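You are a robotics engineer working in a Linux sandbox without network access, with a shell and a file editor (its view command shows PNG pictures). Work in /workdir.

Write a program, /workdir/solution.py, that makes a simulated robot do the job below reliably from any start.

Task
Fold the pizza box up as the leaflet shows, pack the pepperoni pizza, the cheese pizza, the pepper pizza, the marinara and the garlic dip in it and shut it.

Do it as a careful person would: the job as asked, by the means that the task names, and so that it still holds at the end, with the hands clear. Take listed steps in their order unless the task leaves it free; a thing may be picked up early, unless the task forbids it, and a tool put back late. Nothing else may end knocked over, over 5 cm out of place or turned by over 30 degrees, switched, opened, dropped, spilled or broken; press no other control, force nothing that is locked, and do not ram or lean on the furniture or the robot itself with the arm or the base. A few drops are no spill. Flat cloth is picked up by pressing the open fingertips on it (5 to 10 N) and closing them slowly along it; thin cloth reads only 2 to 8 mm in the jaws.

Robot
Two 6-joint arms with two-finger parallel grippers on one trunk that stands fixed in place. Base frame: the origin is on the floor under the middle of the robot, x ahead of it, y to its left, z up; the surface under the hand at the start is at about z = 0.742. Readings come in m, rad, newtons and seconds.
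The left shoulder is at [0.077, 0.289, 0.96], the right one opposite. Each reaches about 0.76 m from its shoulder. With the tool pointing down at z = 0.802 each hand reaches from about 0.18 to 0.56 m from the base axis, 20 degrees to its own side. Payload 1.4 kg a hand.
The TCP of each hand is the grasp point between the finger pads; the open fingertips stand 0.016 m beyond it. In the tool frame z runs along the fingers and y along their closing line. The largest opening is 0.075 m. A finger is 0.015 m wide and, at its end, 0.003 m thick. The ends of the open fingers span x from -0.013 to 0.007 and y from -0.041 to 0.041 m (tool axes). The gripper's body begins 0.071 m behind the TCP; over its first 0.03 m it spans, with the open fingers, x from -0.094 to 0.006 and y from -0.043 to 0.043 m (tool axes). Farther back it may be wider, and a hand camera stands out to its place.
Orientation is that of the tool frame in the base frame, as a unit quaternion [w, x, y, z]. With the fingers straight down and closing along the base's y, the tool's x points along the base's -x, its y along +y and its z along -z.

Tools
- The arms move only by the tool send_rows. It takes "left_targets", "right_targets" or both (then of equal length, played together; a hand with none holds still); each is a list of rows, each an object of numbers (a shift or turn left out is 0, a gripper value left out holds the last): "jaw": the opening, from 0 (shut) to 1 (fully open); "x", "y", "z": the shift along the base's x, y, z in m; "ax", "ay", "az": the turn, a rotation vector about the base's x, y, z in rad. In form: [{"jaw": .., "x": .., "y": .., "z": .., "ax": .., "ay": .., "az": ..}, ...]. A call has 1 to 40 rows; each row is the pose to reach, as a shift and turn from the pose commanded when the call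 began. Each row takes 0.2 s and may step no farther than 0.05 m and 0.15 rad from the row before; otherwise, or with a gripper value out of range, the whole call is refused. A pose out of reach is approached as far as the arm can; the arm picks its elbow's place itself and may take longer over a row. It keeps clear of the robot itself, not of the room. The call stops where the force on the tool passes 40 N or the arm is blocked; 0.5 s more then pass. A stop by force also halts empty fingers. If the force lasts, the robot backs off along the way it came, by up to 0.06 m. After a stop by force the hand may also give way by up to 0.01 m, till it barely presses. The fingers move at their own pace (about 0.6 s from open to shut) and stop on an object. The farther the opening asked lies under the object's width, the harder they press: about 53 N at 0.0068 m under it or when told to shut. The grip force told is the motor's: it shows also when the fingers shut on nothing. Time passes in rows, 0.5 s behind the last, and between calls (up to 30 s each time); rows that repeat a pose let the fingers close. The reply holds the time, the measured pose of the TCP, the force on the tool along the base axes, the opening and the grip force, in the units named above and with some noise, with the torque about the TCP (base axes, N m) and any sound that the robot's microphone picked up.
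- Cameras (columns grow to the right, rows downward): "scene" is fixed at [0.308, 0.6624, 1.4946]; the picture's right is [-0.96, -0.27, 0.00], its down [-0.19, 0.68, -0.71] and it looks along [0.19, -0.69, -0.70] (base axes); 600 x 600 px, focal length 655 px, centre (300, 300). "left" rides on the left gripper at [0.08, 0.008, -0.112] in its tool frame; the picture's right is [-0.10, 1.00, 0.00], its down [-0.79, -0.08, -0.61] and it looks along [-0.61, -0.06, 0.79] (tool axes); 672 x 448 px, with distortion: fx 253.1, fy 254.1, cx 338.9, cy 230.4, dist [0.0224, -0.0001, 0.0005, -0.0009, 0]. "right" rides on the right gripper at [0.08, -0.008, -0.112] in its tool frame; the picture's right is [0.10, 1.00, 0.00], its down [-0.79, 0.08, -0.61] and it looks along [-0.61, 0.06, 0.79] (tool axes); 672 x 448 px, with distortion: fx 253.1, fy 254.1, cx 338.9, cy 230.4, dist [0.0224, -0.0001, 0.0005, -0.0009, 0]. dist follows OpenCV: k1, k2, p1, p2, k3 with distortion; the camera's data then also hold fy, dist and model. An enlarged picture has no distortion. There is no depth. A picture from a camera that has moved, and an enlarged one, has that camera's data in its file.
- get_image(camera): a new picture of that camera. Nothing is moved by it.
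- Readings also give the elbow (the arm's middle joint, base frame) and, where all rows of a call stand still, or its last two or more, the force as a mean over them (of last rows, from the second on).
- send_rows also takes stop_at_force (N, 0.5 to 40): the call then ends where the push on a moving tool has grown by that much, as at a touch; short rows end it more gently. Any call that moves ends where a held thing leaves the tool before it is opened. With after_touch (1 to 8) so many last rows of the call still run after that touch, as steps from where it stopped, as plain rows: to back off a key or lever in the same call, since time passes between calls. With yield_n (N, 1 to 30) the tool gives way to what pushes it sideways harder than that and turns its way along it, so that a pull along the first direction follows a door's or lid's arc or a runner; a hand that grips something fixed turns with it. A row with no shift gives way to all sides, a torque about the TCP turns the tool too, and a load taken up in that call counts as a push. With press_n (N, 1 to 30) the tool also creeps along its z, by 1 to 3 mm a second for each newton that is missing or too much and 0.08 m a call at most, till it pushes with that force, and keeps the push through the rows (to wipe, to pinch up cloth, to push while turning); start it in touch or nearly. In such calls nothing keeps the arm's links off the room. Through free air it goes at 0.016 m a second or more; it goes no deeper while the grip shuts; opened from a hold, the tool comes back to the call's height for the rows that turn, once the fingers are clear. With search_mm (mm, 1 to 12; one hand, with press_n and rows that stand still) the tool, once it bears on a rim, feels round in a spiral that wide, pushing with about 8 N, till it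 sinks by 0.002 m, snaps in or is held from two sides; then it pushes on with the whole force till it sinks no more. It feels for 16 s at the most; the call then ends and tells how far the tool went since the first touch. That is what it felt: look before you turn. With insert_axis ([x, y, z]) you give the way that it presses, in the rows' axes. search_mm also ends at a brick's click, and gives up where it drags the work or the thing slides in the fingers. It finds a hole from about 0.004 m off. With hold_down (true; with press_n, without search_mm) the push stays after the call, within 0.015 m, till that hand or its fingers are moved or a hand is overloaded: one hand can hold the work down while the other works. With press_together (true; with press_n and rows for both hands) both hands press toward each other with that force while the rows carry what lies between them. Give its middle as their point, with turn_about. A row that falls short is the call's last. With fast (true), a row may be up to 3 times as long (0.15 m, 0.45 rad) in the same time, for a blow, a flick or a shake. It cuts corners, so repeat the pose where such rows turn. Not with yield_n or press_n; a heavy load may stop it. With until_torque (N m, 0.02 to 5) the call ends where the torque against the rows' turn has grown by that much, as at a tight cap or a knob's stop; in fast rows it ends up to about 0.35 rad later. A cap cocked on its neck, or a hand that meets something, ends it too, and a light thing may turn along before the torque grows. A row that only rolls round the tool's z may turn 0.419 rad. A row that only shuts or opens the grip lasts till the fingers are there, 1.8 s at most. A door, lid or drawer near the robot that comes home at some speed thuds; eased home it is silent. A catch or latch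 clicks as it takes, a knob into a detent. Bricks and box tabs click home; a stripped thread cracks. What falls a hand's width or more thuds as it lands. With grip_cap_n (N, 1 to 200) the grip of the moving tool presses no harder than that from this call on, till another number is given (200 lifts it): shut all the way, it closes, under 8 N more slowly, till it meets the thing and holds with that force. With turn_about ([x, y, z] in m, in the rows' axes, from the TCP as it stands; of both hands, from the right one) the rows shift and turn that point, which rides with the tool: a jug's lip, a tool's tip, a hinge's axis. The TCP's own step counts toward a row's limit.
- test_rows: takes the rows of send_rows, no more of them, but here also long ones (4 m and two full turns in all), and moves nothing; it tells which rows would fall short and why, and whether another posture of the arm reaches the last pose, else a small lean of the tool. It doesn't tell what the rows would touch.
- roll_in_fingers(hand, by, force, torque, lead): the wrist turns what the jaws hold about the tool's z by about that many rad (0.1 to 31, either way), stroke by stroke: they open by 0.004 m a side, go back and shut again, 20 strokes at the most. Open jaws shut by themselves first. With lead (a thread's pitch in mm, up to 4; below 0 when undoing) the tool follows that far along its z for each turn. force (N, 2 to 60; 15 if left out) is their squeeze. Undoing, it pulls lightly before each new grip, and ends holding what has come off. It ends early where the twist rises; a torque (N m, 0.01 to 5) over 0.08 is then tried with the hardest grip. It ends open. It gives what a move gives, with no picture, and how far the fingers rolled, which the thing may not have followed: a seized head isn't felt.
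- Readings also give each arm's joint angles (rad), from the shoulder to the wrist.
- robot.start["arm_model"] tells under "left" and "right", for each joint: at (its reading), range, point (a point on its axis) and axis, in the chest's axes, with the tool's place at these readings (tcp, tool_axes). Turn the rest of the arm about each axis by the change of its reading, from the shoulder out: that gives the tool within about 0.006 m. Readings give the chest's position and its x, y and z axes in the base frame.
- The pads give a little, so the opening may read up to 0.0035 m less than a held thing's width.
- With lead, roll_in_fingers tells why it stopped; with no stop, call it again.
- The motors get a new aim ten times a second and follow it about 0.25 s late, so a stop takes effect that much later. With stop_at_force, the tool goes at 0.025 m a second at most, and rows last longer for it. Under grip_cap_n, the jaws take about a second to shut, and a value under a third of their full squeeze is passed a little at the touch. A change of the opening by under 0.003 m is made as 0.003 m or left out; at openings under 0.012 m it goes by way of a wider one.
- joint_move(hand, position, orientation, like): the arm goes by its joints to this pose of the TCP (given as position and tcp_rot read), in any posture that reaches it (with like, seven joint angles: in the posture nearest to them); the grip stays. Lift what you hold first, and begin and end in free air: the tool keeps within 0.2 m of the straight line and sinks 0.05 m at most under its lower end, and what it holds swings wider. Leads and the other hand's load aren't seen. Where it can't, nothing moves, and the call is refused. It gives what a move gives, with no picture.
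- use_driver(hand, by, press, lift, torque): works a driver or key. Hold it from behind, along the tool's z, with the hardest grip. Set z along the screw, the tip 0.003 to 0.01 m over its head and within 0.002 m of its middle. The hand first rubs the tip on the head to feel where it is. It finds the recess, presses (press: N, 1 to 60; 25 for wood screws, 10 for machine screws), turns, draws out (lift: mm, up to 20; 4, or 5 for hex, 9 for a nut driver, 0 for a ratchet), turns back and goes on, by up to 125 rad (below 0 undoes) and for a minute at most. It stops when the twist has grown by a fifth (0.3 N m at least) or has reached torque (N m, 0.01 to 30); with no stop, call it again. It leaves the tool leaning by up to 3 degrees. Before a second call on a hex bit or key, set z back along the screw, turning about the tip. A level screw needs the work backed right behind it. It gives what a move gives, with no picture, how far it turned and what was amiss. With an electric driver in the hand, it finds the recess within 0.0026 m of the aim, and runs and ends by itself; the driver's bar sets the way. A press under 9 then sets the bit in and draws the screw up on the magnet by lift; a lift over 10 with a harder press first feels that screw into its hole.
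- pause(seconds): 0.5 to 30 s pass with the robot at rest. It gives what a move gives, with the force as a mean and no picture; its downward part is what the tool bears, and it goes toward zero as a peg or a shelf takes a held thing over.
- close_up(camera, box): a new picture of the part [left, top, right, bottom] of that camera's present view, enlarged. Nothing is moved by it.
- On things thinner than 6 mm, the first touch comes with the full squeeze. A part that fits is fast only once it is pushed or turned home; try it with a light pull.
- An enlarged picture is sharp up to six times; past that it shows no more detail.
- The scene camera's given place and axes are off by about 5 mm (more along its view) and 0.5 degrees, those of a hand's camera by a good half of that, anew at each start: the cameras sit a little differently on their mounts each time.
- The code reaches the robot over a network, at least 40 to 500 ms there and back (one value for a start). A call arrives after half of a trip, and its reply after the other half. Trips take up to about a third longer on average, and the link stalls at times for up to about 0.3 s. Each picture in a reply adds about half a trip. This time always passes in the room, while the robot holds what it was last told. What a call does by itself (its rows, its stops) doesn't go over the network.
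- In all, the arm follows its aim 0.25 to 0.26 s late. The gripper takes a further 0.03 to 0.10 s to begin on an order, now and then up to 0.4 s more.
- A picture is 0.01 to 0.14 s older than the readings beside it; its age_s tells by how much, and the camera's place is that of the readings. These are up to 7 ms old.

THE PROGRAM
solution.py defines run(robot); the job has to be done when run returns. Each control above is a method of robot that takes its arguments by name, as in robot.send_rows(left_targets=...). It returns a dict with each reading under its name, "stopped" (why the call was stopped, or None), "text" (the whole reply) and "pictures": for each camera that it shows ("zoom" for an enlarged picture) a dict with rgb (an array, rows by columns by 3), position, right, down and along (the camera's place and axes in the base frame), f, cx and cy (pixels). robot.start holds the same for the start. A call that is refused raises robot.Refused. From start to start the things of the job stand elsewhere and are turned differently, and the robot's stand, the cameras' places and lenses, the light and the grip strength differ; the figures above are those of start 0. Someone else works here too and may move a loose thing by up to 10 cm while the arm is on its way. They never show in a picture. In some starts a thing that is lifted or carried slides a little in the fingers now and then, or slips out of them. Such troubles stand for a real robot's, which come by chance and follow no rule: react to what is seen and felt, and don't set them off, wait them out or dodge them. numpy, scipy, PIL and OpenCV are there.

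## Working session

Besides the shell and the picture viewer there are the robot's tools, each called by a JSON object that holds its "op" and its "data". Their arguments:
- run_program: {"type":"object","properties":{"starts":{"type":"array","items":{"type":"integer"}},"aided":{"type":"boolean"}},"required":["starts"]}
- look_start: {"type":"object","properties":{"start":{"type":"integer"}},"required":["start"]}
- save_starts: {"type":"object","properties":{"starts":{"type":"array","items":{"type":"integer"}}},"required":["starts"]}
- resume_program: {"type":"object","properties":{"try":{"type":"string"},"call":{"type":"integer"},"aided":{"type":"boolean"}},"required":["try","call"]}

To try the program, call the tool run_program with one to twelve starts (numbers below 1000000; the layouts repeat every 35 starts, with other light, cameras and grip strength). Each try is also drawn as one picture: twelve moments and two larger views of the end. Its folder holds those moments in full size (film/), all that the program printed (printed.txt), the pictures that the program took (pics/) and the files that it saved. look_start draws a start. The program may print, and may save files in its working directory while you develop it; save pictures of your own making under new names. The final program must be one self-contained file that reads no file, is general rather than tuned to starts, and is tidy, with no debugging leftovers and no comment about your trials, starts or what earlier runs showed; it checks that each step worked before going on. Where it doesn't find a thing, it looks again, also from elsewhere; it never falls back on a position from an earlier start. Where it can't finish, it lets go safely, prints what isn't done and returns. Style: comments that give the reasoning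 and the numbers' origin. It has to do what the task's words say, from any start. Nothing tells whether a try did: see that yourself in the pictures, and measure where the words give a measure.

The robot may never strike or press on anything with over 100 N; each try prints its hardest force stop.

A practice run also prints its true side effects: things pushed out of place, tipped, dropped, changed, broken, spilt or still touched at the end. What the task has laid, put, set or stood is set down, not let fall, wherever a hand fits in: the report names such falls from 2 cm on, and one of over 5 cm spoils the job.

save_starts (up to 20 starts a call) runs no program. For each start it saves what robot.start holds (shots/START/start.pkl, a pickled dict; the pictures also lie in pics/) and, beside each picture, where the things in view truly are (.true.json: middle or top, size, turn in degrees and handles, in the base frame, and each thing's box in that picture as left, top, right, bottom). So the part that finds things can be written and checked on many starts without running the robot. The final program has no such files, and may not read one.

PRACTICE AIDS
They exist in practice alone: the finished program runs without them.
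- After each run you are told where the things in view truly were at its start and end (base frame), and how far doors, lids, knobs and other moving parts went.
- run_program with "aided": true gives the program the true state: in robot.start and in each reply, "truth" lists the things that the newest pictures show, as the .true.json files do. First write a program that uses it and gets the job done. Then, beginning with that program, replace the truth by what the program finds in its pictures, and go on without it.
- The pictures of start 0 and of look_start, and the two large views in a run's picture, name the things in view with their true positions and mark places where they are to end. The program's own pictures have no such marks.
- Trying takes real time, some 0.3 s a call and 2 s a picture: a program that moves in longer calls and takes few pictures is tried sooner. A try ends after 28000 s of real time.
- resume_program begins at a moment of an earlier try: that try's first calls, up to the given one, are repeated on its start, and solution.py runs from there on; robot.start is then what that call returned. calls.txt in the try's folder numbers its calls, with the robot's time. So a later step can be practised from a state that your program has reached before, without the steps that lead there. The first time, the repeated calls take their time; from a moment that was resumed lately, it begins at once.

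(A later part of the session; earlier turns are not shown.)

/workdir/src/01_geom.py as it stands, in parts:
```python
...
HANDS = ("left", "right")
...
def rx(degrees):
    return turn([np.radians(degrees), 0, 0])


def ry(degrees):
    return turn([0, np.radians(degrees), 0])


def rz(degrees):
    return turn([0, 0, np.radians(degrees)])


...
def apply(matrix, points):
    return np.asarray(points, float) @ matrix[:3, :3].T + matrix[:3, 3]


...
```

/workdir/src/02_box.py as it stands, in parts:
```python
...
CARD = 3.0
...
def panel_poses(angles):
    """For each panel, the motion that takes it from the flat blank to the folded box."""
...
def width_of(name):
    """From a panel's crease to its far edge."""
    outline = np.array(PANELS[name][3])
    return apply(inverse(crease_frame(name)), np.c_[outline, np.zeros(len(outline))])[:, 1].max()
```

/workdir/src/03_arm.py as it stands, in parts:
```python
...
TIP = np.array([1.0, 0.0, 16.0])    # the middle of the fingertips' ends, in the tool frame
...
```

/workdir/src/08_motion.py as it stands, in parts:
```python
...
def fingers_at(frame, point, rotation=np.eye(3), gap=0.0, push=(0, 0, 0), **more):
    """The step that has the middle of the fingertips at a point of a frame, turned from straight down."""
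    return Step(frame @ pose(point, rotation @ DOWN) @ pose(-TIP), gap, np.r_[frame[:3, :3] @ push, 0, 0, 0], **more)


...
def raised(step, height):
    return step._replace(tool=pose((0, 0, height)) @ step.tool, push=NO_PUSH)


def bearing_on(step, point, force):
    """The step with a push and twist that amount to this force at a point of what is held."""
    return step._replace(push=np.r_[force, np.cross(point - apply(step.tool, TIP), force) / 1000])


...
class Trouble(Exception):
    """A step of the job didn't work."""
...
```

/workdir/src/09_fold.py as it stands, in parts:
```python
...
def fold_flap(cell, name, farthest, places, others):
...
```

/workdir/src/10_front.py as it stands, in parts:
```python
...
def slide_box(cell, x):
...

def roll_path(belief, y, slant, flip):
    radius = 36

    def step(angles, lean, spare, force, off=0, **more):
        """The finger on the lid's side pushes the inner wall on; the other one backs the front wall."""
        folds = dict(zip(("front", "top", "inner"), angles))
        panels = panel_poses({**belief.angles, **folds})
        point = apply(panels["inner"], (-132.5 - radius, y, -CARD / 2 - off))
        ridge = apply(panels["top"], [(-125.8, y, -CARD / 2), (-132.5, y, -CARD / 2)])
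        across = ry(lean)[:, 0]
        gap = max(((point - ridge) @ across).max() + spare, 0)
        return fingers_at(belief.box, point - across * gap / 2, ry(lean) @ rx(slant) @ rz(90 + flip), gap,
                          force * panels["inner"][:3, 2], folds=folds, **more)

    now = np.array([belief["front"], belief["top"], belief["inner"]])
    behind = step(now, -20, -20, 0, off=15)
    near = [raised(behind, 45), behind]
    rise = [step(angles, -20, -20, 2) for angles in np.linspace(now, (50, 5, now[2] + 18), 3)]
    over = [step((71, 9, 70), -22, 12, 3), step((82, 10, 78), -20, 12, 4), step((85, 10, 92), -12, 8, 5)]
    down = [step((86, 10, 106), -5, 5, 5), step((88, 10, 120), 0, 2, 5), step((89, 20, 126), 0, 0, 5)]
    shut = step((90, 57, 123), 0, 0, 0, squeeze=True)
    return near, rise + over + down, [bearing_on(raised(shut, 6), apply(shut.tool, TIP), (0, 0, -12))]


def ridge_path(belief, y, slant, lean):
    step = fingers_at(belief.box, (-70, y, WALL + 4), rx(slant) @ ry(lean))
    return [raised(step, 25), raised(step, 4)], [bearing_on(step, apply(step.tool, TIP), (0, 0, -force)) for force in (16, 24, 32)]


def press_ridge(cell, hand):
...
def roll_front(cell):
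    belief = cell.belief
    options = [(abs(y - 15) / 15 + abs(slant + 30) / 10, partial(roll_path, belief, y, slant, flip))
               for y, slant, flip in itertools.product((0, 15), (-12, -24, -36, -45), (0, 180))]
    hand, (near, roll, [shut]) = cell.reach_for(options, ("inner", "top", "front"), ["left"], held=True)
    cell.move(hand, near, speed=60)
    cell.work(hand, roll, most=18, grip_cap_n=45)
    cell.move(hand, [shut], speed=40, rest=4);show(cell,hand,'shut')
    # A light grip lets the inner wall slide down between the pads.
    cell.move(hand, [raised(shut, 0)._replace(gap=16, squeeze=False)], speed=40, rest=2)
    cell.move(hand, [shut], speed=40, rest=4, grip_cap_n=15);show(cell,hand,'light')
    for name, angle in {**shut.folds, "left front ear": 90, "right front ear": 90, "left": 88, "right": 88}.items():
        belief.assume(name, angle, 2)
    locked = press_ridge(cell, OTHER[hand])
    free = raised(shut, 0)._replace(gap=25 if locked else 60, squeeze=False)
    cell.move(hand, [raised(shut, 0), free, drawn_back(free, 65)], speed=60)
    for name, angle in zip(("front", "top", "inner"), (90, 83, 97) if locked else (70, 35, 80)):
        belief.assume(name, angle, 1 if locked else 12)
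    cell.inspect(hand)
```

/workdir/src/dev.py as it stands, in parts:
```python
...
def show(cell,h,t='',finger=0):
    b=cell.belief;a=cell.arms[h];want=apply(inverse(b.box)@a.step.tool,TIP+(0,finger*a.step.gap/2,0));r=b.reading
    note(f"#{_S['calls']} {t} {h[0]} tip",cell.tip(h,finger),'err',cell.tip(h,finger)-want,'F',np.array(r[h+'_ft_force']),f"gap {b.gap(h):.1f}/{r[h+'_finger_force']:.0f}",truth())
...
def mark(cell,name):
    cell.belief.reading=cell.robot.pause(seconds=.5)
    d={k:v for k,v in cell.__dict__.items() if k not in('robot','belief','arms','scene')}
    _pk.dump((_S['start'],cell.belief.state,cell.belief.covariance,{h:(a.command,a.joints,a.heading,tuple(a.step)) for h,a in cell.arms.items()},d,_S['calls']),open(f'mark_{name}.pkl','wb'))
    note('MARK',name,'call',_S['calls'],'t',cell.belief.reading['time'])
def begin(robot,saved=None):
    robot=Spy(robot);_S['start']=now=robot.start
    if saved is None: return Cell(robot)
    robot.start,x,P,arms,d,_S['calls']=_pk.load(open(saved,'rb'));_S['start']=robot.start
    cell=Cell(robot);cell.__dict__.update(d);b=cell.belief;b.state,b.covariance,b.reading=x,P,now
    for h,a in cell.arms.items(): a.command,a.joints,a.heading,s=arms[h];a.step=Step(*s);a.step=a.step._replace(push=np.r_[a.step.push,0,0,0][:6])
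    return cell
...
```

{"op": "resume_program", "data": {"try": "034_start10", "call": 189, "aided": true}}

```text
start 10: the program ran to its end; ended at 1087 s after 176 calls; force stops 0; side effects: none; picture: runs/037_start10/film.png
truly, at the start (base frame, m): pizza box middle [0.381, -0.158, 0.737], turned -94.0 degrees; pepperoni pizza middle [0.582, 0.08, 0.753], turned -96.0 degrees; pizza box inside top [0.383, -0.158, 0.738], turned -94.0 degrees; cheese pizza middle [0.509, 0.088, 0.753], turned -94.0 degrees; pepper pizza middle [0.435, 0.096, 0.753], turned -97.0 degrees; marinara middle [0.368, 0.144, 0.754], turned -96.0 degrees; garlic dip middle [0.359, 0.065, 0.754], turned -96.0 degrees; orange t-shirt middle [0.399, 0.347, 0.762], its own corners (two of the hem, then the upper outer ends) [[0.416, 0.289, 0.741], [0.373, 0.32, 0.737], [0.434, 0.352, 0.736], [0.254, 0.362, 0.742]], the middle of its top edge [0.366, 0.391, 0.737], 20% lying open; pizza box left front ear middle [0.286, -0.036, 0.737], turned to -0.0 degrees (shut 90.0, open 0.0); pizza box wall top middle [0.252, -0.15, 0.737], turned to -0.0 degrees (shut 90.0, open 0.0); pizza box front wall middle [0.28, -0.152, 0.737], turned to -0.0 degrees (shut 90.0, open 0.0); pizza box inner wall middle [0.225, -0.148, 0.737], turned to 0.0 degrees (shut 90.0, open 0.0); wooden serving board middle [0.468, 0.093, 0.739], turned -96.0 degrees; pizza box left side middle [0.388, -0.042, 0.737], turned to 0.0 degrees (shut 90.0, open 0.0); pizza box right front ear middle [0.271, -0.268, 0.737], turned to -0.0 degrees (shut 90.0, open 0.0); yo-yo middle [0.592, 0.209, 0.751], turned -96.0 degrees
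truly, at the end (base frame, m): pizza box middle [0.291, -0.149, 0.737], turned -93.0 degrees; pepperoni pizza middle [0.582, 0.08, 0.753], turned -96.0 degrees; cheese pizza middle [0.509, 0.088, 0.753], turned -94.0 degrees; pepper pizza middle [0.435, 0.096, 0.753], turned -97.0 degrees; marinara middle [0.368, 0.144, 0.754], turned -96.0 degrees; garlic dip middle [0.359, 0.065, 0.754], turned -96.0 degrees; pizza box lid flap middle [0.579, -0.166, 0.739], turned to 7.3 degrees (shut 90.0, open 0.0); pizza box lid middle [0.488, -0.161, 0.737], turned to -0.0 degrees (shut 90.0, open 0.0); pizza box left lid wing middle [0.496, -0.075, 0.755], turned to 92.4 degrees (shut 90.0, open 0.0); pizza box right lid wing middle [0.486, -0.247, 0.755], turned to 91.7 degrees (shut 90.0, open 0.0); pizza box back wall middle [0.392, -0.155, 0.737], turned to 0.0 degrees (shut 90.0, open 0.0); orange t-shirt middle [0.399, 0.347, 0.762], its own corners (two of the hem, then the upper outer ends) [[0.416, 0.289, 0.741], [0.373, 0.32, 0.737], [0.434, 0.352, 0.736], [0.254, 0.362, 0.742]], the middle of its top edge [0.366, 0.391, 0.737], 20% lying open; pizza box left back ear middle [0.372, -0.088, 0.762], turned to 81.4 degrees (shut 90.0, open 0.0); pizza box right back ear middle [0.367, -0.226, 0.768], turned to 75.6 degrees (shut 90.0, open 0.0); wooden serving board middle [0.468, 0.093, 0.739], turned -96.0 degrees; pizza box left side middle [0.297, -0.057, 0.761], turned to 87.5 degrees (shut 90.0, open 0.0)
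truly, parts that move: pizza box left front ear turns from 90 (shut) to 0 (open) degrees: -0 at the start, -0 to 89 on the way, 75.2 at the end; pizza box wall top turns from 90 (shut) to 0 (open) degrees: -0 at the start, -0 to 11.4 on the way, 1.9 at the end; pizza box front wall turns from 90 (shut) to 0 (open) degrees: -0 at the start, -0 to 57.8 on the way, 15.2 at the end; pizza box inner wall turns from 90 (shut) to 0 (open) degrees: 0 at the start, 0 to 149.5 on the way, 85.7 at the end; pizza box left side turns from 90 (shut) to 0 (open) degrees: 0 at the start, 0 to 91.2 on the way, 87.5 at the end; pizza box right front ear turns from 90 (shut) to 0 (open) degrees: -0 at the start, -0 to 89 on the way, 64 at the end; pizza box right side turns from 90 (shut) to 0 (open) degrees: 86.6 at the start, 57.5 to 86.6 on the way, 73.7 at the end; pizza box right back ear turns from 90 (shut) to 0 (open) degrees: 75.9 at the start, 75.6 to 75.9 on the way, 75.6 at the end
```

```bash
cd /workdir && ./last | grep -v "work \["
```

```text
runs/037_start10
chose left 6.2 roll_path (0 -45 180) (170, -105)
  look 191_right q=0.97  T lbe=82 R=87 rbe=76 box=(415 -163 737 y-4 t0)
  look 194_left q=0.88 E dbox=[-1.2  2.6 -0.1  0.1] T front=17 inner=38 lfe=75 rfe=81
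#249 shut l tip [-80.4   8.2   7.8] err [ -7.1   8.2 -15.1] F [ 1.6 -4.   8.4] gap 0.0/41 T front=7 inner=129 L=91 lfe=81 rfe=82 top=3 box=(417 -160 737 y-5 t0)
#251 light l tip [-80.   12.3   4.6] err [ -6.7  12.3 -18.4] F [ 5.1 -4.7  3.4] gap 0.0/28 T back=-7 front=11 inner=86 L=90 lfe=84 lid=5 top=0 box=(417 -160 739 y-5 t2)
ridge 3.00 (-55, 30, 0)
  look 254_right q=0.71/0.71front E front=90(11) top=57(1) inner=123(86) L=86(91) lfe=90(86) rfe=90(82) dbox=[-0.8 -0.9 -2.   0.4] T back=-3 L=91 lfe=86 box=(415 -157 739 y-5 t1)
#256 press r tip [-74.8 -74.7  27.3] err [ -4.8 -19.7 -26.2] F [ 0.1 -0.5  2.1] gap 0.0/12 T R=81 rfe=49 box=(415 -157 739 y-5 t2)
#257 press r tip [-74.1 -87.5  13.6] err [ -4.1 -32.5 -39.9] F [0.9 0.  1.6] gap 0.0/12 T R=62 box=(414 -157 739 y-5 t2)
#258 press r tip [-73.  -90.    6.1] err [ -3.  -35.  -47.4] F [1.1 0.9 4.7] gap 0.0/11 T back=0 R=58 rfe=44 box=(414 -158 739 y-5 t2)
  look 263_left q=0.39/0.86lbe,R/0.91lbe,R,rfe E front=67(11) top=35?(0) inner=80?(81) lbe=88(82) lfe=90(78) dbox=[ 3.3  1.6 -0.3  0.5] T inner=81 L=90 lfe=78 rfe=64 box=(408 -159 737 y-5 t0)
  look 265_left q=0.90/0.90front E front=62(11) top=35? inner=80?(81) lfe=90(78) T R=73
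  look 267_left q=0.88/0.88front E front=60(11) top=35?(0) inner=80?(81) lfe=90(78) 
  look 269_left q=0.94 E top=35? inner=80? lfe=90(78) T lid=0
MARK front call 270 t 813.00
chose right 0.2 slide_path (left (35 50 0 0 25 0) (270 -150 737)) None
  look 273_right q=0.94 E front=59(11) top=35? inner=80? lfe=90(78) dbox=[-1.1  2.5 -0.3  0.1] 
  look 278_right q=0.86/0.86front E front=59(13) top=35? inner=80?(93) lfe=90(76) T front=13 inner=93 L=89 lfe=76 box=(281 -151 737 y-3 t0)
  look 280_right q=0.94 E top=35? inner=80?(93) lfe=90(76) 
  look 282_right q=0.92/0.92front E top=35? inner=80?(92) lfe=90(76) T inner=92
  look 284_right q=0.94 E top=35? inner=80? T box=(282 -151 737 y-3 t0)
MARK near call 285 t 849.40
chose right 0.5 prise_path (left flap 42 40 -15 0 0) None
  look 287_right q=0.96 E top=35? inner=80? 
#289 caught r tip [186.2  98.2  -3.6] err [ 1.5  5.6 -2.4] F [ 0.2  0.5 21.3] gap 60.7/8 T box=(283 -150 737 y-3 t0)
#290 lifted r tip [183.2  85.2  12.2] err [-1.6  3.7 -6.8] F [ 1.1  6.8 21.2] gap 47.7/6 T lf=58 box=(282 -151 737 y-3 t0)
  look 293_right q=0.86/0.86front E top=35? inner=80?(91) lfe=90(76) lf=20? T inner=91 box=(283 -152 737 y-3 t0)
  look 295_right q=0.95 E top=35? inner=80?(90) lfe=90(76) T inner=90 box=(284 -152 737 y-3 t0)
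  look 297_right q=0.91/0.91front E top=35? inner=80?(89) lfe=90(76) T inner=89
  look 299_right q=0.94 E top=35? inner=80? T lf=26 box=(285 -152 737 y-3 t0)
chose right 35.8 fold_path (left flap (0 42 0 0 16 65) 155 {}) None
  look 301_right q=0.97 E top=35? inner=80? 
#305 over r tip [199.6  62.5  12.1] err [-0.1 -0.2  0.9] F [-1.1 -0.3  1. ] gap 1.9/53 T L=88 lf=154 box=(289 -150 737 y-3 t0)
  look 309_right q=0.83/0.84front E front=58(15) top=35? inner=80?(86) lfe=90(75) lf=93? T front=15 inner=86 lfe=75 box=(290 -153 737 y-3 t0)
  look 311_right q=0.95 E top=35? inner=80?(86) lfe=90(75) 
  look 313_right q=0.90/0.90front E top=35? inner=80?(86) lfe=90(75) 
  look 315_right q=0.95 E top=35? inner=80? T lf=93
chose right 2.5 prise_path (right flap 42 40 15 0 180) None
  look 317_right q=0.94 E top=35? inner=80? 
#319 caught r tip [183.8 -99.8  -3.4] err [-1.  -7.2 -2.1] F [-0.8 -1.5 22.8] gap 60.1/13 T box=(290 -155 737 y-3 t0)
#320 lifted r tip [184.8 -88.7  12.4] err [ 0.  -7.2 -6.6] F [-2.1 -5.8 22. ] gap 45.1/7 T lf=92 R=74 rf=56 box=(289 -153 737 y-2 t0)
  look 323_right q=0.86/0.85front E top=35? inner=80?(86) lfe=89(75) rf=20? 
  look 325_right q=0.95 E top=35? inner=80?(86) lfe=89(75) 
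  look 327_right q=0.90/0.90front E top=35? inner=80?(86) lfe=89(75) 
  look 329_right q=0.96 E top=35? inner=80? T rf=27
chose right 76.9 fold_path (right flap (15 42 28 180 16 64) 155 {}) None
  look 331_right q=0.91 E top=35? inner=80? 
#335 over r tip [194.5 -59.5  14.4] err [2.  2.3 2.8] F [-1.7 -1.2  1.3] gap 1.9/54 T rf=153 box=(291 -142 737 y-5 t0)
  look 339_right q=0.85/0.85front E top=35? inner=80?(86) lfe=89(75) rf=93? T box=(291 -151 737 y-3 t0)
  look 341_right q=0.94 E top=35? inner=80?(86) lfe=89(75) 
  look 343_right q=0.89/0.90front E top=35? inner=80?(86) lfe=89(75) 
  look 345_right q=0.95 E top=35? inner=80? T rf=92
MARK wings call 346 t 1043.60
chose right 22.5 prise_path (lip 43 25 -25 12 0) None
  look 348_right q=0.92 E top=35? inner=80? dbox=[ 1.9 -0.3 -0.2 -0.3] 
#350 caught r tip [283.6  26.4  -4.7] err [ 6.8  1.4 -4.5] F [ 1.3  0.2 21.9] gap 51.7/8 T box=(296 -150 737 y-3 t0)
#351 lifted r tip [268.6  23.8   4.8] err [ -3.7  -1.2 -10.6] F [ 7.4  2.6 18.3] gap 45.6/8 T lip=35 box=(290 -149 737 y-4 t0)
  look 354_right q=0.84/0.84front E top=35? inner=80?(86) lip=20? lfe=89(75) dbox=[-1.   2.4 -0.2  0.7] T box=(287 -149 737 y-4 t0)
  look 356_right q=0.93 E top=35? inner=80?(86) lfe=89(75) 
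  look 358_right q=0.90/0.90front E top=35? inner=80?(86) lfe=88(75) 
  look 360_right q=0.94 E top=35? inner=80? 
0
```

```bash
cd /workdir && grep "work \[" runs/037_start10/log.txt | cut -c1-220; echo; grep -A16 "roll_path" runs/034_start10/log.txt | cut -c1-220; tail -5 runs/037_start10/log.txt
```

```text
#200 work [0.3 0.8 1.7] l tip [-150.    -1.7   47.1] err [ 1.4 -1.7  1.2] F [-1.1  1.  -1.5] gap 0.0/36 T front=20 inner=42
#206 work [0.5 1.8 1.1] l tip [-129.6    1.3   65.8] err [-1.1  1.3 -1.2] F [-1.1  0.1 -1.2] gap 0.0/37 T front=28 inner=49 lfe=76 top=4 box=(416 -162 739 y-4 t2)
#214 work [ 2.5 -1.1 -0.9] l tip [-104.1    2.3   75.3] err [-1.7  2.3 -1.4] F [-2.3  2.   0.2] gap 3.4/0 T front=47 inner=59 L=81 lfe=79 rfe=82 top=7 box=(416 -162 739 y-4 t1)
#223 work [ 2.9 -0.4 -3.1] l tip [-92.4  -1.   60.8] err [-5.7 -1.  -2.3] F [-3.6  1.3  3.2] gap 50.3/1 T front=35 inner=62 lfe=76 R=84 top=6 box=(416 -162 737 y-4 t0)
#230 work [ 4.5 -1.6 -6.8] l tip [-63.9  -2.6  60.5] err [ 8.3 -2.6  6.1] F [-3.7  1.6  6.2] gap 50.3/0 T front=37 inner=108 L=84 lfe=82 top=11
#236 work [ 2.7 -0.7 -3.2] l tip [-71.    6.9  36.5] err [ -4.2   6.9 -11.6] F [-2.8  0.7  2.9] gap 47.4/1 T front=22 inner=136 L=87 lfe=86 R=86 rfe=86 top=10 box=(416 -162 737 y-5 t0)
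#242 work [ 0.9 -0.6 -2.2] l tip [-66.7  -3.8  45.6] err [-1.2 -3.8  3.6] F [-1.2  1.3  2.3] gap 41.5/0 T front=28 inner=126 lfe=87 rfe=87 top=6
#245 work [ 0.6 -0.8 -2.9] l tip [-66.8  -1.6  35.9] err [-1.9 -1.6  1. ] F [-2.1  1.8  3.1] gap 33.6/0 T front=26 inner=138 lfe=88 rfe=88 top=7
#248 work [ 0.1 -0.3 -2.1] l tip [-67.4  -1.2  28.2] err [-1.4 -1.2  1.2] F [ 1.  -0.4  2.8] gap 25.6/0 T front=25 inner=150

chose left 9.0 roll_path (0 -36 180) (105, -70)
  look 191_right q=0.93 E dbox=[ 0.6  1.4  0.5 -0. ] 
  look 194_left q=0.93  T top=0
#201 work [ 0.6 -0.2  0.7] l tip [-148.6   -2.2   49.1] err [ 2.8 -2.2  3.4] F [-1.3  0.8 -1.3] gap 0.0/36 T front=19 inner=44
#207 work [0.7 1.2 0.6] l tip [-130.3    1.4   64.4] err [-1.8  1.4 -2.5] F [-1.   0.6  0.3] gap 0.0/36 T front=28 inner=50 lfe=76 top=4 box=(415 -163 738 y-4 t1)
#214 work [ 2.3 -0.5 -0.7] l tip [-104.     2.    74.2] err [-1.8  2.  -2.4] F [-3.2  1.   0.4] gap 3.4/0 T front=46 inner=61 L=81 lfe=79 R=85 rfe=82 top=7
#218 work [ 2.5 -1.6 -3.3] l tip [-83.8   0.8  63.2] err [2.8 0.8 0.1] F [-2.9  2.   2.4] gap 49.9/0 T front=72 inner=72 L=80 lfe=86 R=84 rfe=87 top=9 box=(415 -163 737 y-4 t0)
#221 work [ 1.  -1.3 -4.2] l tip [-71.8   0.1  54. ] err [ 0.4  0.1 -0.4] F [-1.3  0.8  3.4] gap 50.1/1 T front=83 inner=80 lfe=88 rfe=88 top=10
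#225 work [-0.  -0.3 -4.8] l tip [-70.    0.3  46. ] err [-3.3  0.3 -3.3] F [-0.1  1.1  4.5] gap 47.3/0 T front=84 inner=99 L=82 rfe=89 top=11
#227 work [-1.5  0.  -5. ] l tip [-68.2  -0.2  41.1] err [-3.2 -0.2 -1.9] F [-0.7  2.3  5.2] gap 41.4/0 T front=87 inner=110 L=84 lfe=89 top=10
#232 work [-1.5  0.6 -3.8] l tip [-68.1  -0.3  35.1] err [-3.6 -0.3 -1. ] F [0.1 0.3 3.5] gap 35.7/0 T front=89 inner=124 L=86 lfe=90 R=86 rfe=90
#234 work [-2.2  0.7 -2.9] l tip [-67.2  -1.4  29.7] err [-2.4 -1.4  1.5] F [0.2 1.  4.3] gap 29.8/0 T front=90 inner=129
#240 work [ 0.5 -1.6 -6.4] l tip [-67.9  -2.2  26.8] err [-0.4 -2.2  6. ] F [-1.   2.1  8.7] gap 23.7/3 T inner=128 L=87 R=87 top=20
  snap 241 
MARK down call 242 t 753.40
#243 shut l tip [-74.5  -2.9  26. ] err [-1.6 -2.9 12.6] F [-1.2  2.5  8.8] gap 8.3/41 T front=91 inner=123 L=88 R=88 top=56
  snap 244 
    ~~~~~~~~~~~~~~~~^^^^^^
  File "solution.py", line 1091, in check_pinch
    raise Trouble(f"the {hand} hand has missed the card")
<run_path>.Trouble: the right hand has missed the card
```

```bash
cd /workdir && sed -n '214,224p' runs/037_start10/calls.txt | cut -c1-330; cat > exp.py <<'E'
@guarded
def run(robot):
    cell=begin(robot,'/workdir/m.pkl');b=cell.belief
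    mv=cell.move
    def move(h,*a,**k):
        mv(h,*a,**k)
        if _S['calls']>211: show(cell,h,f'sub {cell.arms[h].step.push[:3]} g{cell.arms[h].step.gap:.0f}')
        if _S['calls']>224: raise Trouble('enough')
    cell.move=move
    roll_front(cell)
E
./mk
```

```text
214 727.6 s send_rows
215 728.9 s send_rows
216 729.7 s send_rows
217 731.0 s send_rows
218 731.8 s send_rows
219 732.6 s send_rows
220 733.4 s send_rows
221 734.6 s send_rows
222 735.4 s send_rows
223 736.2 s send_rows
224 737.0 s send_rows
```

{"op": "resume_program", "data": {"try": "034_start10", "call": 189, "aided": true}}

```text
start 10: the program ran to its end; ended at 737 s after 36 calls; force stops 0; side effects: pz box inner is still touched; pz box right dust is still touched; picture: runs/038_start10/film.png
truly, at the start (base frame, m): pizza box middle [0.381, -0.158, 0.737], turned -94.0 degrees; pepperoni pizza middle [0.582, 0.08, 0.753], turned -96.0 degrees; pizza box inside top [0.383, -0.158, 0.738], turned -94.0 degrees; cheese pizza middle [0.509, 0.088, 0.753], turned -94.0 degrees; pepper pizza middle [0.435, 0.096, 0.753], turned -97.0 degrees; marinara middle [0.368, 0.144, 0.754], turned -96.0 degrees; garlic dip middle [0.359, 0.065, 0.754], turned -96.0 degrees; orange t-shirt middle [0.399, 0.347, 0.762], its own corners (two of the hem, then the upper outer ends) [[0.416, 0.289, 0.741], [0.373, 0.32, 0.737], [0.434, 0.352, 0.736], [0.254, 0.362, 0.742]], the middle of its top edge [0.366, 0.391, 0.737], 20% lying open; pizza box left front ear middle [0.286, -0.036, 0.737], turned to -0.0 degrees (shut 90.0, open 0.0); pizza box wall top middle [0.252, -0.15, 0.737], turned to -0.0 degrees (shut 90.0, open 0.0); pizza box front wall middle [0.28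, -0.152, 0.737], turned to -0.0 degrees (shut 90.0, open 0.0); pizza box inner wall middle [0.225, -0.148, 0.737], turned to 0.0 degrees (shut 90.0, open 0.0); wooden serving board middle [0.468, 0.093, 0.739], turned -96.0 degrees; pizza box left side middle [0.388, -0.042, 0.737], turned to 0.0 degrees (shut 90.0, open 0.0); pizza box right front ear middle [0.271, -0.268, 0.737], turned to -0.0 degrees (shut 90.0, open 0.0); yo-yo middle [0.592, 0.209, 0.751], turned -96.0 degrees
truly, at the end (base frame, m): pizza box middle [0.416, -0.161, 0.737], turned -95.0 degrees; pepperoni pizza middle [0.582, 0.08, 0.753], turned -96.0 degrees; cheese pizza middle [0.509, 0.088, 0.753], turned -94.0 degrees; pepper pizza middle [0.435, 0.096, 0.753], turned -97.0 degrees; pizza box inner wall middle [0.304, -0.152, 0.788], turned to 77.7 degrees (shut 90.0, open 0.0); pizza box right lid wing middle [0.608, -0.283, 0.737], turned to -0.0 degrees (shut 90.0, open 0.0); pizza box wall top middle [0.296, -0.152, 0.764], turned to 9.2 degrees (shut 90.0, open 0.0); pizza box front wall middle [0.319, -0.153, 0.749], turned to 30.9 degrees (shut 90.0, open 0.0); pizza box left front ear middle [0.342, -0.088, 0.766], turned to 75.5 degrees (shut 90.0, open 0.0); pizza box right front ear middle [0.334, -0.22, 0.764], turned to 81.5 degrees (shut 90.0, open 0.0); pizza box right back ear middle [0.491, -0.235, 0.764], turned to 75.9 degrees (shut 90.0, open 0.0); pizza box lid middle [0.613, -0.177, 0.737], turned to 0.0 degrees (shut 90.0, open 0.0); pizza box back wall middle [0.517, -0.17, 0.737], turned to -0.0 degrees (shut 90.0, open 0.0); pizza box left side middle [0.424, -0.066, 0.761], turned to 80.6 degrees (shut 90.0, open 0.0); pizza box right side middle [0.409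, -0.255, 0.761], turned to 84.4 degrees (shut 90.0, open 0.0); pizza box lid flap middle [0.704, -0.185, 0.737], turned to 0.2 degrees (shut 90.0, open 0.0)
truly, parts that move: pizza box left front ear turns from 90 (shut) to 0 (open) degrees: -0 at the start, -0 to 81.1 on the way, 75.5 at the end; pizza box wall top turns from 90 (shut) to 0 (open) degrees: -0 at the start, -0 to 9.2 on the way, 9.2 at the end; pizza box front wall turns from 90 (shut) to 0 (open) degrees: -0 at the start, -0 to 55.1 on the way, 30.9 at the end; pizza box inner wall turns from 90 (shut) to 0 (open) degrees: 0 at the start, 0 to 77.7 on the way, 77.7 at the end; pizza box left side turns from 90 (shut) to 0 (open) degrees: 0 at the start, 0 to 85.4 on the way, 80.6 at the end; pizza box right front ear turns from 90 (shut) to 0 (open) degrees: -0 at the start, -0 to 83.7 on the way, 81.5 at the end; pizza box right side turns from 90 (shut) to 0 (open) degrees: 86.6 at the start, 84.4 to 86.6 on the way, 84.4 at the end; pizza box right back ear turns from 90 (shut) to 0 (open) degrees: 75.9 at the start, 75.9 to 75.9 on the way, 75.9 at the end
```

```bash
cd /workdir && ./last | grep "sub \["
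```

```text
#212 sub [1.7 0.1 0. ] g3 l tip [-109.4    2.1   72.7] err [-1.6  2.1 -2.2] F [-2.5  1.5  1.5] gap 1.8/0 T front=42 inner=58 L=82 lfe=78 rfe=82 top=6
#213 sub [ 1.8 -0.2 -0.3] g4 l tip [-105.     2.    74.3] err [-2.5  2.  -2.5] F [-3.6  2.6  0.5] gap 3.4/0 T front=45 inner=60 L=81 top=7
#214 sub [ 2.1 -0.5 -0.3] g4 l tip [-103.3    1.9   75.6] err [-0.8  1.9 -1.2] F [-2.1  0.6  0.6] gap 3.4/0 T front=47 lfe=79 R=85
#215 sub [ 2.2 -0.9 -1. ] g15 l tip [-101.6    2.1   71.2] err [-3.   2.1 -2.2] F [-2.8  1.6  0.9] gap 15.3/0 T front=52 inner=63 lfe=80 rfe=83 top=8 box=(416 -162 737 y-5 t0)
#216 sub [ 2.5 -1.3 -1.2] g15 l tip [-99.9   1.   72. ] err [-1.4  1.  -1.4] F [-2.7  2.3  1.4] gap 15.3/0 T front=53 inner=64
#217 sub [ 2.6 -1.5 -1.7] g27 l tip [-92.6  -3.8  75.1] err [ 2.  -3.8  5.1] F [-2.5  0.5  1.9] gap 27.1/0 T front=55 inner=70 lfe=81 R=84 rfe=84 top=9
#218 sub [ 2.5 -1.3 -2. ] g27 l tip [-91.5  -4.8  75.1] err [ 3.  -4.8  5.2] F [-2.9  1.   1.4] gap 27.1/0 
#219 sub [ 2.2 -0.7 -2. ] g27 l tip [-91.1  -4.5  75.1] err [ 3.4 -4.5  5.2] F [-2.1  0.6  1.4] gap 27.1/0 T inner=71
#220 sub [ 1.8 -0.1 -2.4] g39 l tip [-91.4  -2.8  70. ] err [-0.8 -2.8  3.5] F [-4.3  1.   4.5] gap 38.2/0 T front=39 inner=65 lfe=76 rfe=82 top=7 box=(416 -161 737 y-5 t0)
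#221 sub [ 2.1 -0.2 -2.8] g39 l tip [-92.5  -2.7  66.4] err [-1.9 -2.7 -0.1] F [-3.4  2.   4. ] gap 38.2/1 T front=35 inner=70 top=8
#222 sub [ 2.   0.4 -2.9] g50 l tip [-92.9  -1.5  62.5] err [-6.3 -1.5 -0.6] F [-3.5 -0.4  3.2] gap 50.5/1 T front=32 inner=66 top=7
#223 sub [ 2.8  0.2 -3.3] g50 l tip [-92.5  -1.1  61.8] err [-5.9 -1.1 -1.3] F [-4.6  0.2  3.4] gap 50.5/1 
#224 sub [ 3.4 -0.  -3.5] g50 l tip [-91.3  -1.1  61.8] err [-4.7 -1.1 -1.3] F [-4.1  1.1  4. ] gap 50.5/1 T inner=68
#225 sub [ 3.6  0.  -4.1] g51 l tip [-88.2  -0.9  59. ] err [-6.4 -0.9 -1.2] F [-4.3  0.9  4.7] gap 50.5/1 T front=31 inner=78 top=9
```

```bash
cd /workdir && python3 - <<'E'
p='src/10_front.py';s=open(p).read()
a=s.index('def roll_path');b=s.index('def ridge_path')
s=s[:a]+'''def roll_path(belief, y, slant, flip):
    def step(angles, radius, lean, spare, force, off=0, **more):
        """The finger on the lid's side pushes the inner wall on; the other one backs the front wall."""
        folds = dict(zip(("front", "top", "inner"), angles))
        panels = panel_poses({**belief.angles, **folds})
        point = apply(panels["inner"], (-132.5 - radius, y, -CARD / 2 - off))
        ridge = apply(panels["top"], [(-125.8, y, -CARD / 2), (-132.5, y, -CARD / 2)])
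        across = ry(lean)[:, 0]
        gap = max(((point - ridge) @ across).max() + spare, 0)
        return fingers_at(belief.box, point - across * gap / 2, ry(lean) @ rx(slant) @ rz(90 + flip), gap,
                          force * panels["inner"][:3, 2], folds=folds, **more)

    now = np.array([belief["front"], belief["top"], belief["inner"]])

    def bent(*angles):    # under the finger's push a crease stands well beyond its rest
        return np.maximum(angles, now + (0, 3, 15))

    behind = step(now, 26, -20, -20, 0, off=15)
    near = [raised(behind, 45), behind]
    # Near the ridge the finger has the leverage to push the front wall past the ears without slipping off.
    rise = [step(now, 26, -20, -20, 1), step(bent(35, 4, 48), 22, -20, -20, 2), step(bent(52, 6, 54), 19, -22, 8, 3),
            step(bent(70, 8, 58), 17, -22, 8, 4), step(bent(84, 9, 62), 18, -22, 10, 4)]
    over = [step(bent(85, 10, 78), 33, -20, 10, 4), step(bent(85, 10, 92), 35, -12, 8, 5)]
    down = [step(bent(86, 10, 106), 36, -5, 5, 5), step((88, 10, 120), 36, 0, 2, 5), step((89, 20, 126), 36, 0, 0, 5)]
    shut = step((90, 57, 123), 36, 0, 0, 0, squeeze=True)
    return near, rise + over + down, [bearing_on(raised(shut, 6), apply(shut.tool, TIP), (0, 0, -12))]


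'''+s[b:]
s=s.replace('''show(cell,hand,'shut')
''','''show(cell,hand,'shut')
    if not 5 < belief.gap(hand) < 16:
        raise Trouble("the front wall hasn't rolled over")
''')
open(p,'w').write(s)
E
cat > exp.py <<'E'
@guarded
def run(robot):
    cell=begin(robot,'/workdir/m.pkl');b=cell.belief
    roll_front(cell);mark(cell,'front')
    slide_box(cell,270);mark(cell,'near')
    for side in HANDS: fold_flap(cell,side+' flap',155,(0,-15,15),{})
    mark(cell,'wings')
E
./dry | tail -5; ./mk
```

```text
Traceback (most recent call last):
Trouble: the front wall hasn't rolled over
  > room 22(J3@10) trunk 6@1 other 93@0 card 11@12 clutter 34@1 /13 cost 6
chose left 5.8 roll_path (0 -36 180) (170, -105)
```

{"op": "resume_program", "data": {"try": "034_start10", "call": 189, "aided": true}}

```text
start 10: the program ran to its end; ended at 755 s after 51 calls; force stops 0; side effects: pz box right dust is still touched; pz box left front ear is still touched; picture: runs/039_start10/film.png
truly, at the start (base frame, m): pizza box middle [0.381, -0.158, 0.737], turned -94.0 degrees; pepperoni pizza middle [0.582, 0.08, 0.753], turned -96.0 degrees; pizza box inside top [0.383, -0.158, 0.738], turned -94.0 degrees; cheese pizza middle [0.509, 0.088, 0.753], turned -94.0 degrees; pepper pizza middle [0.435, 0.096, 0.753], turned -97.0 degrees; marinara middle [0.368, 0.144, 0.754], turned -96.0 degrees; garlic dip middle [0.359, 0.065, 0.754], turned -96.0 degrees; orange t-shirt middle [0.399, 0.347, 0.762], its own corners (two of the hem, then the upper outer ends) [[0.416, 0.289, 0.741], [0.373, 0.32, 0.737], [0.434, 0.352, 0.736], [0.254, 0.362, 0.742]], the middle of its top edge [0.366, 0.391, 0.737], 20% lying open; pizza box left front ear middle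 [0.286, -0.036, 0.737], turned to -0.0 degrees (shut 90.0, open 0.0); pizza box wall top middle [0.252, -0.15, 0.737], turned to -0.0 degrees (shut 90.0, open 0.0); pizza box front wall middle [0.28, -0.152, 0.737], turned to -0.0 degrees (shut 90.0, open 0.0); pizza box inner wall middle [0.225, -0.148, 0.737], turned to 0.0 degrees (shut 90.0, open 0.0); wooden serving board middle [0.468, 0.093, 0.739], turned -96.0 degrees; pizza box left side middle [0.388, -0.042, 0.737], turned to 0.0 degrees (shut 90.0, open 0.0); pizza box right front ear middle [0.271, -0.268, 0.737], turned to -0.0 degrees (shut 90.0, open 0.0); yo-yo middle [0.592, 0.209, 0.751], turned -96.0 degrees
truly, at the end (base frame, m): pizza box middle [0.416, -0.162, 0.737], turned -94.0 degrees; pepperoni pizza middle [0.582, 0.08, 0.753], turned -96.0 degrees; pizza box inside top [0.418, -0.162, 0.738], turned -94.0 degrees; cheese pizza middle [0.509, 0.088, 0.753], turned -94.0 degrees; pepper pizza middle [0.435, 0.096, 0.753], turned -97.0 degrees; marinara middle [0.368, 0.144, 0.754], turned -96.0 degrees; garlic dip middle [0.359, 0.065, 0.754], turned -96.0 degrees; pizza box front wall middle [0.315, -0.154, 0.737], turned to 1.1 degrees (shut 90.0, open 0.0); pizza box right lid wing middle [0.608, -0.283, 0.737], turned to -0.0 degrees (shut 90.0, open 0.0); pizza box left front ear middle [0.337, -0.092, 0.76], turned to 68.3 degrees (shut 90.0, open 0.0); pizza box wall top middle [0.287, -0.152, 0.738], turned to -0.1 degrees (shut 90.0, open 0.0); pizza box inner wall middle [0.264, -0.15, 0.752], turned to 34.3 degrees (shut 90.0, open 0.0); pizza box right front ear middle [0.333, -0.22, 0.763], turned to 80.8 degrees (shut 90.0, open 0.0); pizza box right back ear middle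 [0.491, -0.234, 0.763], turned to 75.9 degrees (shut 90.0, open 0.0); pizza box lid middle [0.613, -0.177, 0.737], turned to 0.1 degrees (shut 90.0, open 0.0); pizza box left side middle [0.423, -0.072, 0.761], turned to 91.7 degrees (shut 90.0, open 0.0)
truly, parts that move: pizza box left front ear turns from 90 (shut) to 0 (open) degrees: -0 at the start, -0 to 75.4 on the way, 68.3 at the end; pizza box wall top turns from 90 (shut) to 0 (open) degrees: -0 at the start, -0.2 to 1.4 on the way, -0.1 at the end; pizza box front wall turns from 90 (shut) to 0 (open) degrees: -0 at the start, -0 to 17.2 on the way, 1.1 at the end; pizza box inner wall turns from 90 (shut) to 0 (open) degrees: 0 at the start, 0 to 38.3 on the way, 34.3 at the end; pizza box left side turns from 90 (shut) to 0 (open) degrees: 0 at the start, 0 to 91.7 on the way, 91.7 at the end; pizza box right front ear turns from 90 (shut) to 0 (open) degrees: -0 at the start, -0 to 80.8 on the way, 80.8 at the end; pizza box right side turns from 90 (shut) to 0 (open) degrees: 86.6 at the start, 86.6 to 86.6 on the way, 86.6 at the end; pizza box right back ear turns from 90 (shut) to 0 (open) degrees: 75.9 at the start, 75.9 to 75.9 on the way, 75.9 at the end
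```

```bash
cd /workdir && ./last
```

```text
runs/039_start10
chose left 5.8 roll_path (0 -36 180) (170, -105)
  look 191_right q=0.95  T lbe=82 R=87 rbe=76 box=(415 -163 737 y-4 t0)
  look 194_left q=0.90  T front=17 inner=38 lfe=75 rfe=81
#200 work [ 1.2 -1.1 -1.9] l tip [-143.1   -1.2   39. ] err [ 2.8 -1.2  1.8] F [0.1 1.6 0.1] gap 0.0/36 T front=10 inner=34
#206 work [0.  0.5 0.6] l tip [-120.9    1.9   53.5] err [ 1.6  1.9 -1.1] F [-0.2  0.2 -1.2] gap 0.0/37 T L=85
#208 work [ 0.1  0.5 -0.1] l tip [-111.9    2.    57.1] err [ 2.8  2.  -1.6] F [-0.2  0.9  0. ] gap 22.1/0 
#215 work [ 0.5 -0.9 -1.2] l tip [-96.5   1.8  58.3] err [-0.9  1.8 -2.6] F [-1.2  2.2 -0.1] gap 25.0/0 
#221 work [ 0.3 -0.4 -0.5] l tip [-81.5   1.8  55.4] err [-1.   1.8 -3.3] F [-0.3  1.1  0.4] gap 31.0/0 
#225 work [-0.2 -0.3 -0.4] l tip [-73.    0.3  51.5] err [-3.4  0.3 -1.9] F [-1.4  1.2  0.9] gap 46.9/0 
#229 work [-0.1 -0.4 -0.8] l tip [-69.2  -0.1  45.5] err [-1.9 -0.1 -2.8] F [-0.2  1.2 -0.3] gap 43.9/0 
#233 work [-0.2 -0.1 -0.1] l tip [-68.6  -1.   41.6] err [-3.1 -1.  -0.4] F [-0.7 -0.5 -0.6] gap 40.9/0 
#236 work [-0.3 -0.1  0.1] l tip [-68.3  -1.3  35.2] err [-3.5 -1.3  0.3] F [-2.8  2.6  0.8] gap 34.0/0 
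#239 work [-0.3  0.   0.4] l tip [-68.8  -1.2  29.4] err [-2.7 -1.2  2.4] F [ 0.8 -0.6  0.5] gap 25.0/0 
#240 shut l tip [-86.   13.5   5.1] err [-12.6  13.5 -17.8] F [-0.2 -2.6  5.8] gap 0.0/12 T front=0 L=92 lfe=68 box=(416 -162 737 y-4 t0)
Traceback (most recent call last):
  File "solution.py", line 1502, in run
    try: f(robot)
         ~^^^^^^^
  File "solution.py", line 1516, in run
    roll_front(cell);mark(cell,'front')
    ~~~~~~~~~~^^^^^^
  File "solution.py", line 1421, in roll_front
    raise Trouble("the front wall hasn't rolled over")
<run_path>.Trouble: the front wall hasn't rolled over

0
```

```bash
cd /workdir && python3 - <<'E'
p='src/10_front.py';s=open(p).read()
s=s.replace('''    behind = step(now, 26, -20, -20, 0, off=15)
    near = [raised(behind, 45), behind]
''','''    behind = step(now, width_of("inner"), -20, -20, 0, off=14)
    near = [raised(behind, 28), raised(behind, -15)]
''').replace("(-132.5 - radius, y, -CARD / 2 - off))","(-132.5 - radius, y, -CARD / 2)) - (off, 0, 0)").replace("rise = [step(now, 26, -20, -20, 1), step(bent(35, 4, 48), 22, -20, -20, 2)","rise = [step(bent(20, 2, 40), 27, -20, -20, 2), step(bent(35, 4, 48), 22, -20, -20, 2)")
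open(p,'w').write(s)
E
./mk
```

```text
(no output)
```

{"op": "resume_program", "data": {"try": "034_start10", "call": 189, "aided": true}}

```text
start 10: the program ran to its end; ended at 765 s after 67 calls; force stops 0; side effects: pz box right dust is still touched; pz box left front ear is still touched; picture: runs/040_start10/film.png
truly, at the start (base frame, m): pizza box middle [0.381, -0.158, 0.737], turned -94.0 degrees; pepperoni pizza middle [0.582, 0.08, 0.753], turned -96.0 degrees; pizza box inside top [0.383, -0.158, 0.738], turned -94.0 degrees; cheese pizza middle [0.509, 0.088, 0.753], turned -94.0 degrees; pepper pizza middle [0.435, 0.096, 0.753], turned -97.0 degrees; marinara middle [0.368, 0.144, 0.754], turned -96.0 degrees; garlic dip middle [0.359, 0.065, 0.754], turned -96.0 degrees; orange t-shirt middle [0.399, 0.347, 0.762], its own corners (two of the hem, then the upper outer ends) [[0.416, 0.289, 0.741], [0.373, 0.32, 0.737], [0.434, 0.352, 0.736], [0.254, 0.362, 0.742]], the middle of its top edge [0.366, 0.391, 0.737], 20% lying open; pizza box left front ear middle [0.286, -0.036, 0.737], turned to -0.0 degrees (shut 90.0, open 0.0); pizza box wall top middle [0.252, -0.15, 0.737], turned to -0.0 degrees (shut 90.0, open 0.0); pizza box front wall middle [0.28, -0.152, 0.737], turned to -0.0 degrees (shut 90.0, open 0.0); pizza box inner wall middle [0.225, -0.148, 0.737], turned to 0.0 degrees (shut 90.0, open 0.0); wooden serving board middle [0.468, 0.093, 0.739], turned -96.0 degrees; pizza box left side middle [0.388, -0.042, 0.737], turned to 0.0 degrees (shut 90.0, open 0.0); pizza box right front ear middle [0.271, -0.268, 0.737], turned to -0.0 degrees (shut 90.0, open 0.0); yo-yo middle [0.592, 0.209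, 0.751], turned -96.0 degrees
truly, at the end (base frame, m): pizza box middle [0.42, -0.155, 0.737], turned -96.0 degrees; pepperoni pizza middle [0.582, 0.08, 0.753], turned -96.0 degrees; cheese pizza middle [0.509, 0.088, 0.753], turned -94.0 degrees; marinara middle [0.368, 0.144, 0.754], turned -96.0 degrees; garlic dip middle [0.359, 0.065, 0.754], turned -96.0 degrees; pizza box right lid wing middle [0.608, -0.281, 0.737], turned to -0.0 degrees (shut 90.0, open 0.0); pizza box front wall middle [0.32, -0.144, 0.737], turned to 0.2 degrees (shut 90.0, open 0.0); pizza box left front ear middle [0.347, -0.084, 0.76], turned to 75.0 degrees (shut 90.0, open 0.0); pizza box inner wall middle [0.286, -0.14, 0.761], turned to 82.5 degrees (shut 90.0, open 0.0); pizza box wall top middle [0.292, -0.141, 0.737], turned to 0.3 degrees (shut 90.0, open 0.0); pizza box right front ear middle [0.336, -0.211, 0.764], turned to 81.5 degrees (shut 90.0, open 0.0); pizza box lid middle [0.616, -0.176, 0.737], turned to 0.7 degrees (shut 90.0, open 0.0); pizza box left side middle [0.43, -0.065, 0.762], turned to 92.0 degrees (shut 90.0, open 0.0); pizza box lid flap middle [0.707, -0.186, 0.737], turned to 0.2 degrees (shut 90.0, open 0.0); pizza box right side middle [0.41, -0.248, 0.762], turned to 84.6 degrees (shut 90.0, open 0.0); pizza box right back ear middle [0.492, -0.23, 0.764], turned to 75.9 degrees (shut 90.0, open 0.0)
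truly, parts that move: pizza box left front ear turns from 90 (shut) to 0 (open) degrees: -0 at the start, -0 to 85.1 on the way, 75 at the end; pizza box wall top turns from 90 (shut) to 0 (open) degrees: -0 at the start, -0 to 10.6 on the way, 0.3 at the end; pizza box front wall turns from 90 (shut) to 0 (open) degrees: -0 at the start, -0 to 48.4 on the way, 0.2 at the end; pizza box inner wall turns from 90 (shut) to 0 (open) degrees: 0 at the start, 0 to 146.2 on the way, 82.5 at the end; pizza box left side turns from 90 (shut) to 0 (open) degrees: 0 at the start, 0 to 92 on the way, 92 at the end; pizza box right front ear turns from 90 (shut) to 0 (open) degrees: -0 at the start, -0 to 85 on the way, 81.5 at the end; pizza box right side turns from 90 (shut) to 0 (open) degrees: 86.6 at the start, 84.6 to 86.6 on the way, 84.6 at the end; pizza box right back ear turns from 90 (shut) to 0 (open) degrees: 75.9 at the start, 75.9 to 75.9 on the way, 75.9 at the end
```

```bash
cd /workdir && ./last
```

```text
runs/040_start10
chose left 36.8 roll_path (15 -45 180) (235, -105)
  look 191_right q=0.90  T lbe=82 rbe=76 box=(415 -163 737 y-4 t0)
  look 194_left q=0.88  T front=17 inner=38 lfe=75 rfe=81
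#204 work [ 1.4  0.3 -0.7] l tip [-134.2   11.7   49.2] err [ 2.6 -3.3  3.9] F [-1.4  0.8  2.4] gap 0.0/36 T front=19 inner=59 top=5
#211 work [ 2.5  0.9 -0.2] l tip [-124.2   20.5   49. ] err [-1.5  5.5 -5.5] F [-2.5 -0.5  0.3] gap 0.0/36 T front=27 inner=58 lfe=76 top=6 box=(417 -161 737 y-5 t0)
#217 work [ 3.4 -2.8 -1.9] l tip [-107.6   11.2   65.7] err [ 7.1 -3.8  7. ] F [-1.9  1.1  0.7] gap 21.6/0 T front=48 inner=66 L=81 lfe=79 rfe=83 top=9
#227 work [ 2.2 -0.4 -3.1] l tip [-91.6  18.4  58.7] err [ 4.   3.4 -2.2] F [-1.7  0.9  2.6] gap 24.6/0 T front=42 inner=97 lfe=77 rfe=82 top=11
#235 work [ 2.2 -2.  -2.6] l tip [-81.9  12.1  59.7] err [-1.4 -2.9  1. ] F [-3.   1.1  2.5] gap 30.6/0 T front=32 inner=102 lfe=76 top=8
#242 work [ 3.  -0.2 -3.4] l tip [-66.5  17.8  53.1] err [ 3.   2.8 -0.2] F [-1.3 -1.   2.7] gap 46.6/1 T front=24 inner=122 L=82 lfe=83
#247 work [ 1.8 -0.9 -2.9] l tip [-69.4  18.4  44. ] err [-2.1  3.4 -4.3] F [-1.4  0.7  1.7] gap 46.6/1 T front=17 inner=128 lfe=81
#249 work [ 0.6 -0.9 -2.2] l tip [-67.6  12.6  42.9] err [-2.1 -2.4  0.9] F [-1.8  0.7  3.6] gap 40.8/0 T inner=129
#252 work [ 0.4 -0.3 -2. ] l tip [-67.7  13.   36.9] err [-2.8 -2.   2. ] F [-2.2  2.3  3. ] gap 34.0/0 T front=18 inner=135 lfe=83 rfe=83
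#255 work [ 0.4 -0.2 -1.8] l tip [-66.5  12.7  29.8] err [-0.5 -2.3  2.8] F [1.1 0.3 2.6] gap 25.0/0 T inner=146 lfe=85 rfe=85
#256 shut l tip [-76.5  19.8  11.9] err [ -3.2   4.8 -11.1] F [ 1.8 -3.5  9.9] gap 0.0/15 T front=0 inner=82 L=92 lfe=75 rfe=82 top=0 box=(420 -155 737 y-6 t0)
Traceback (most recent call last):
  File "solution.py", line 1502, in run
    try: f(robot)
         ~^^^^^^^
  File "solution.py", line 1516, in run
    roll_front(cell);mark(cell,'front')
    ~~~~~~~~~~^^^^^^
  File "solution.py", line 1421, in roll_front
    raise Trouble("the front wall hasn't rolled over")
<run_path>.Trouble: the front wall hasn't rolled over

0
```

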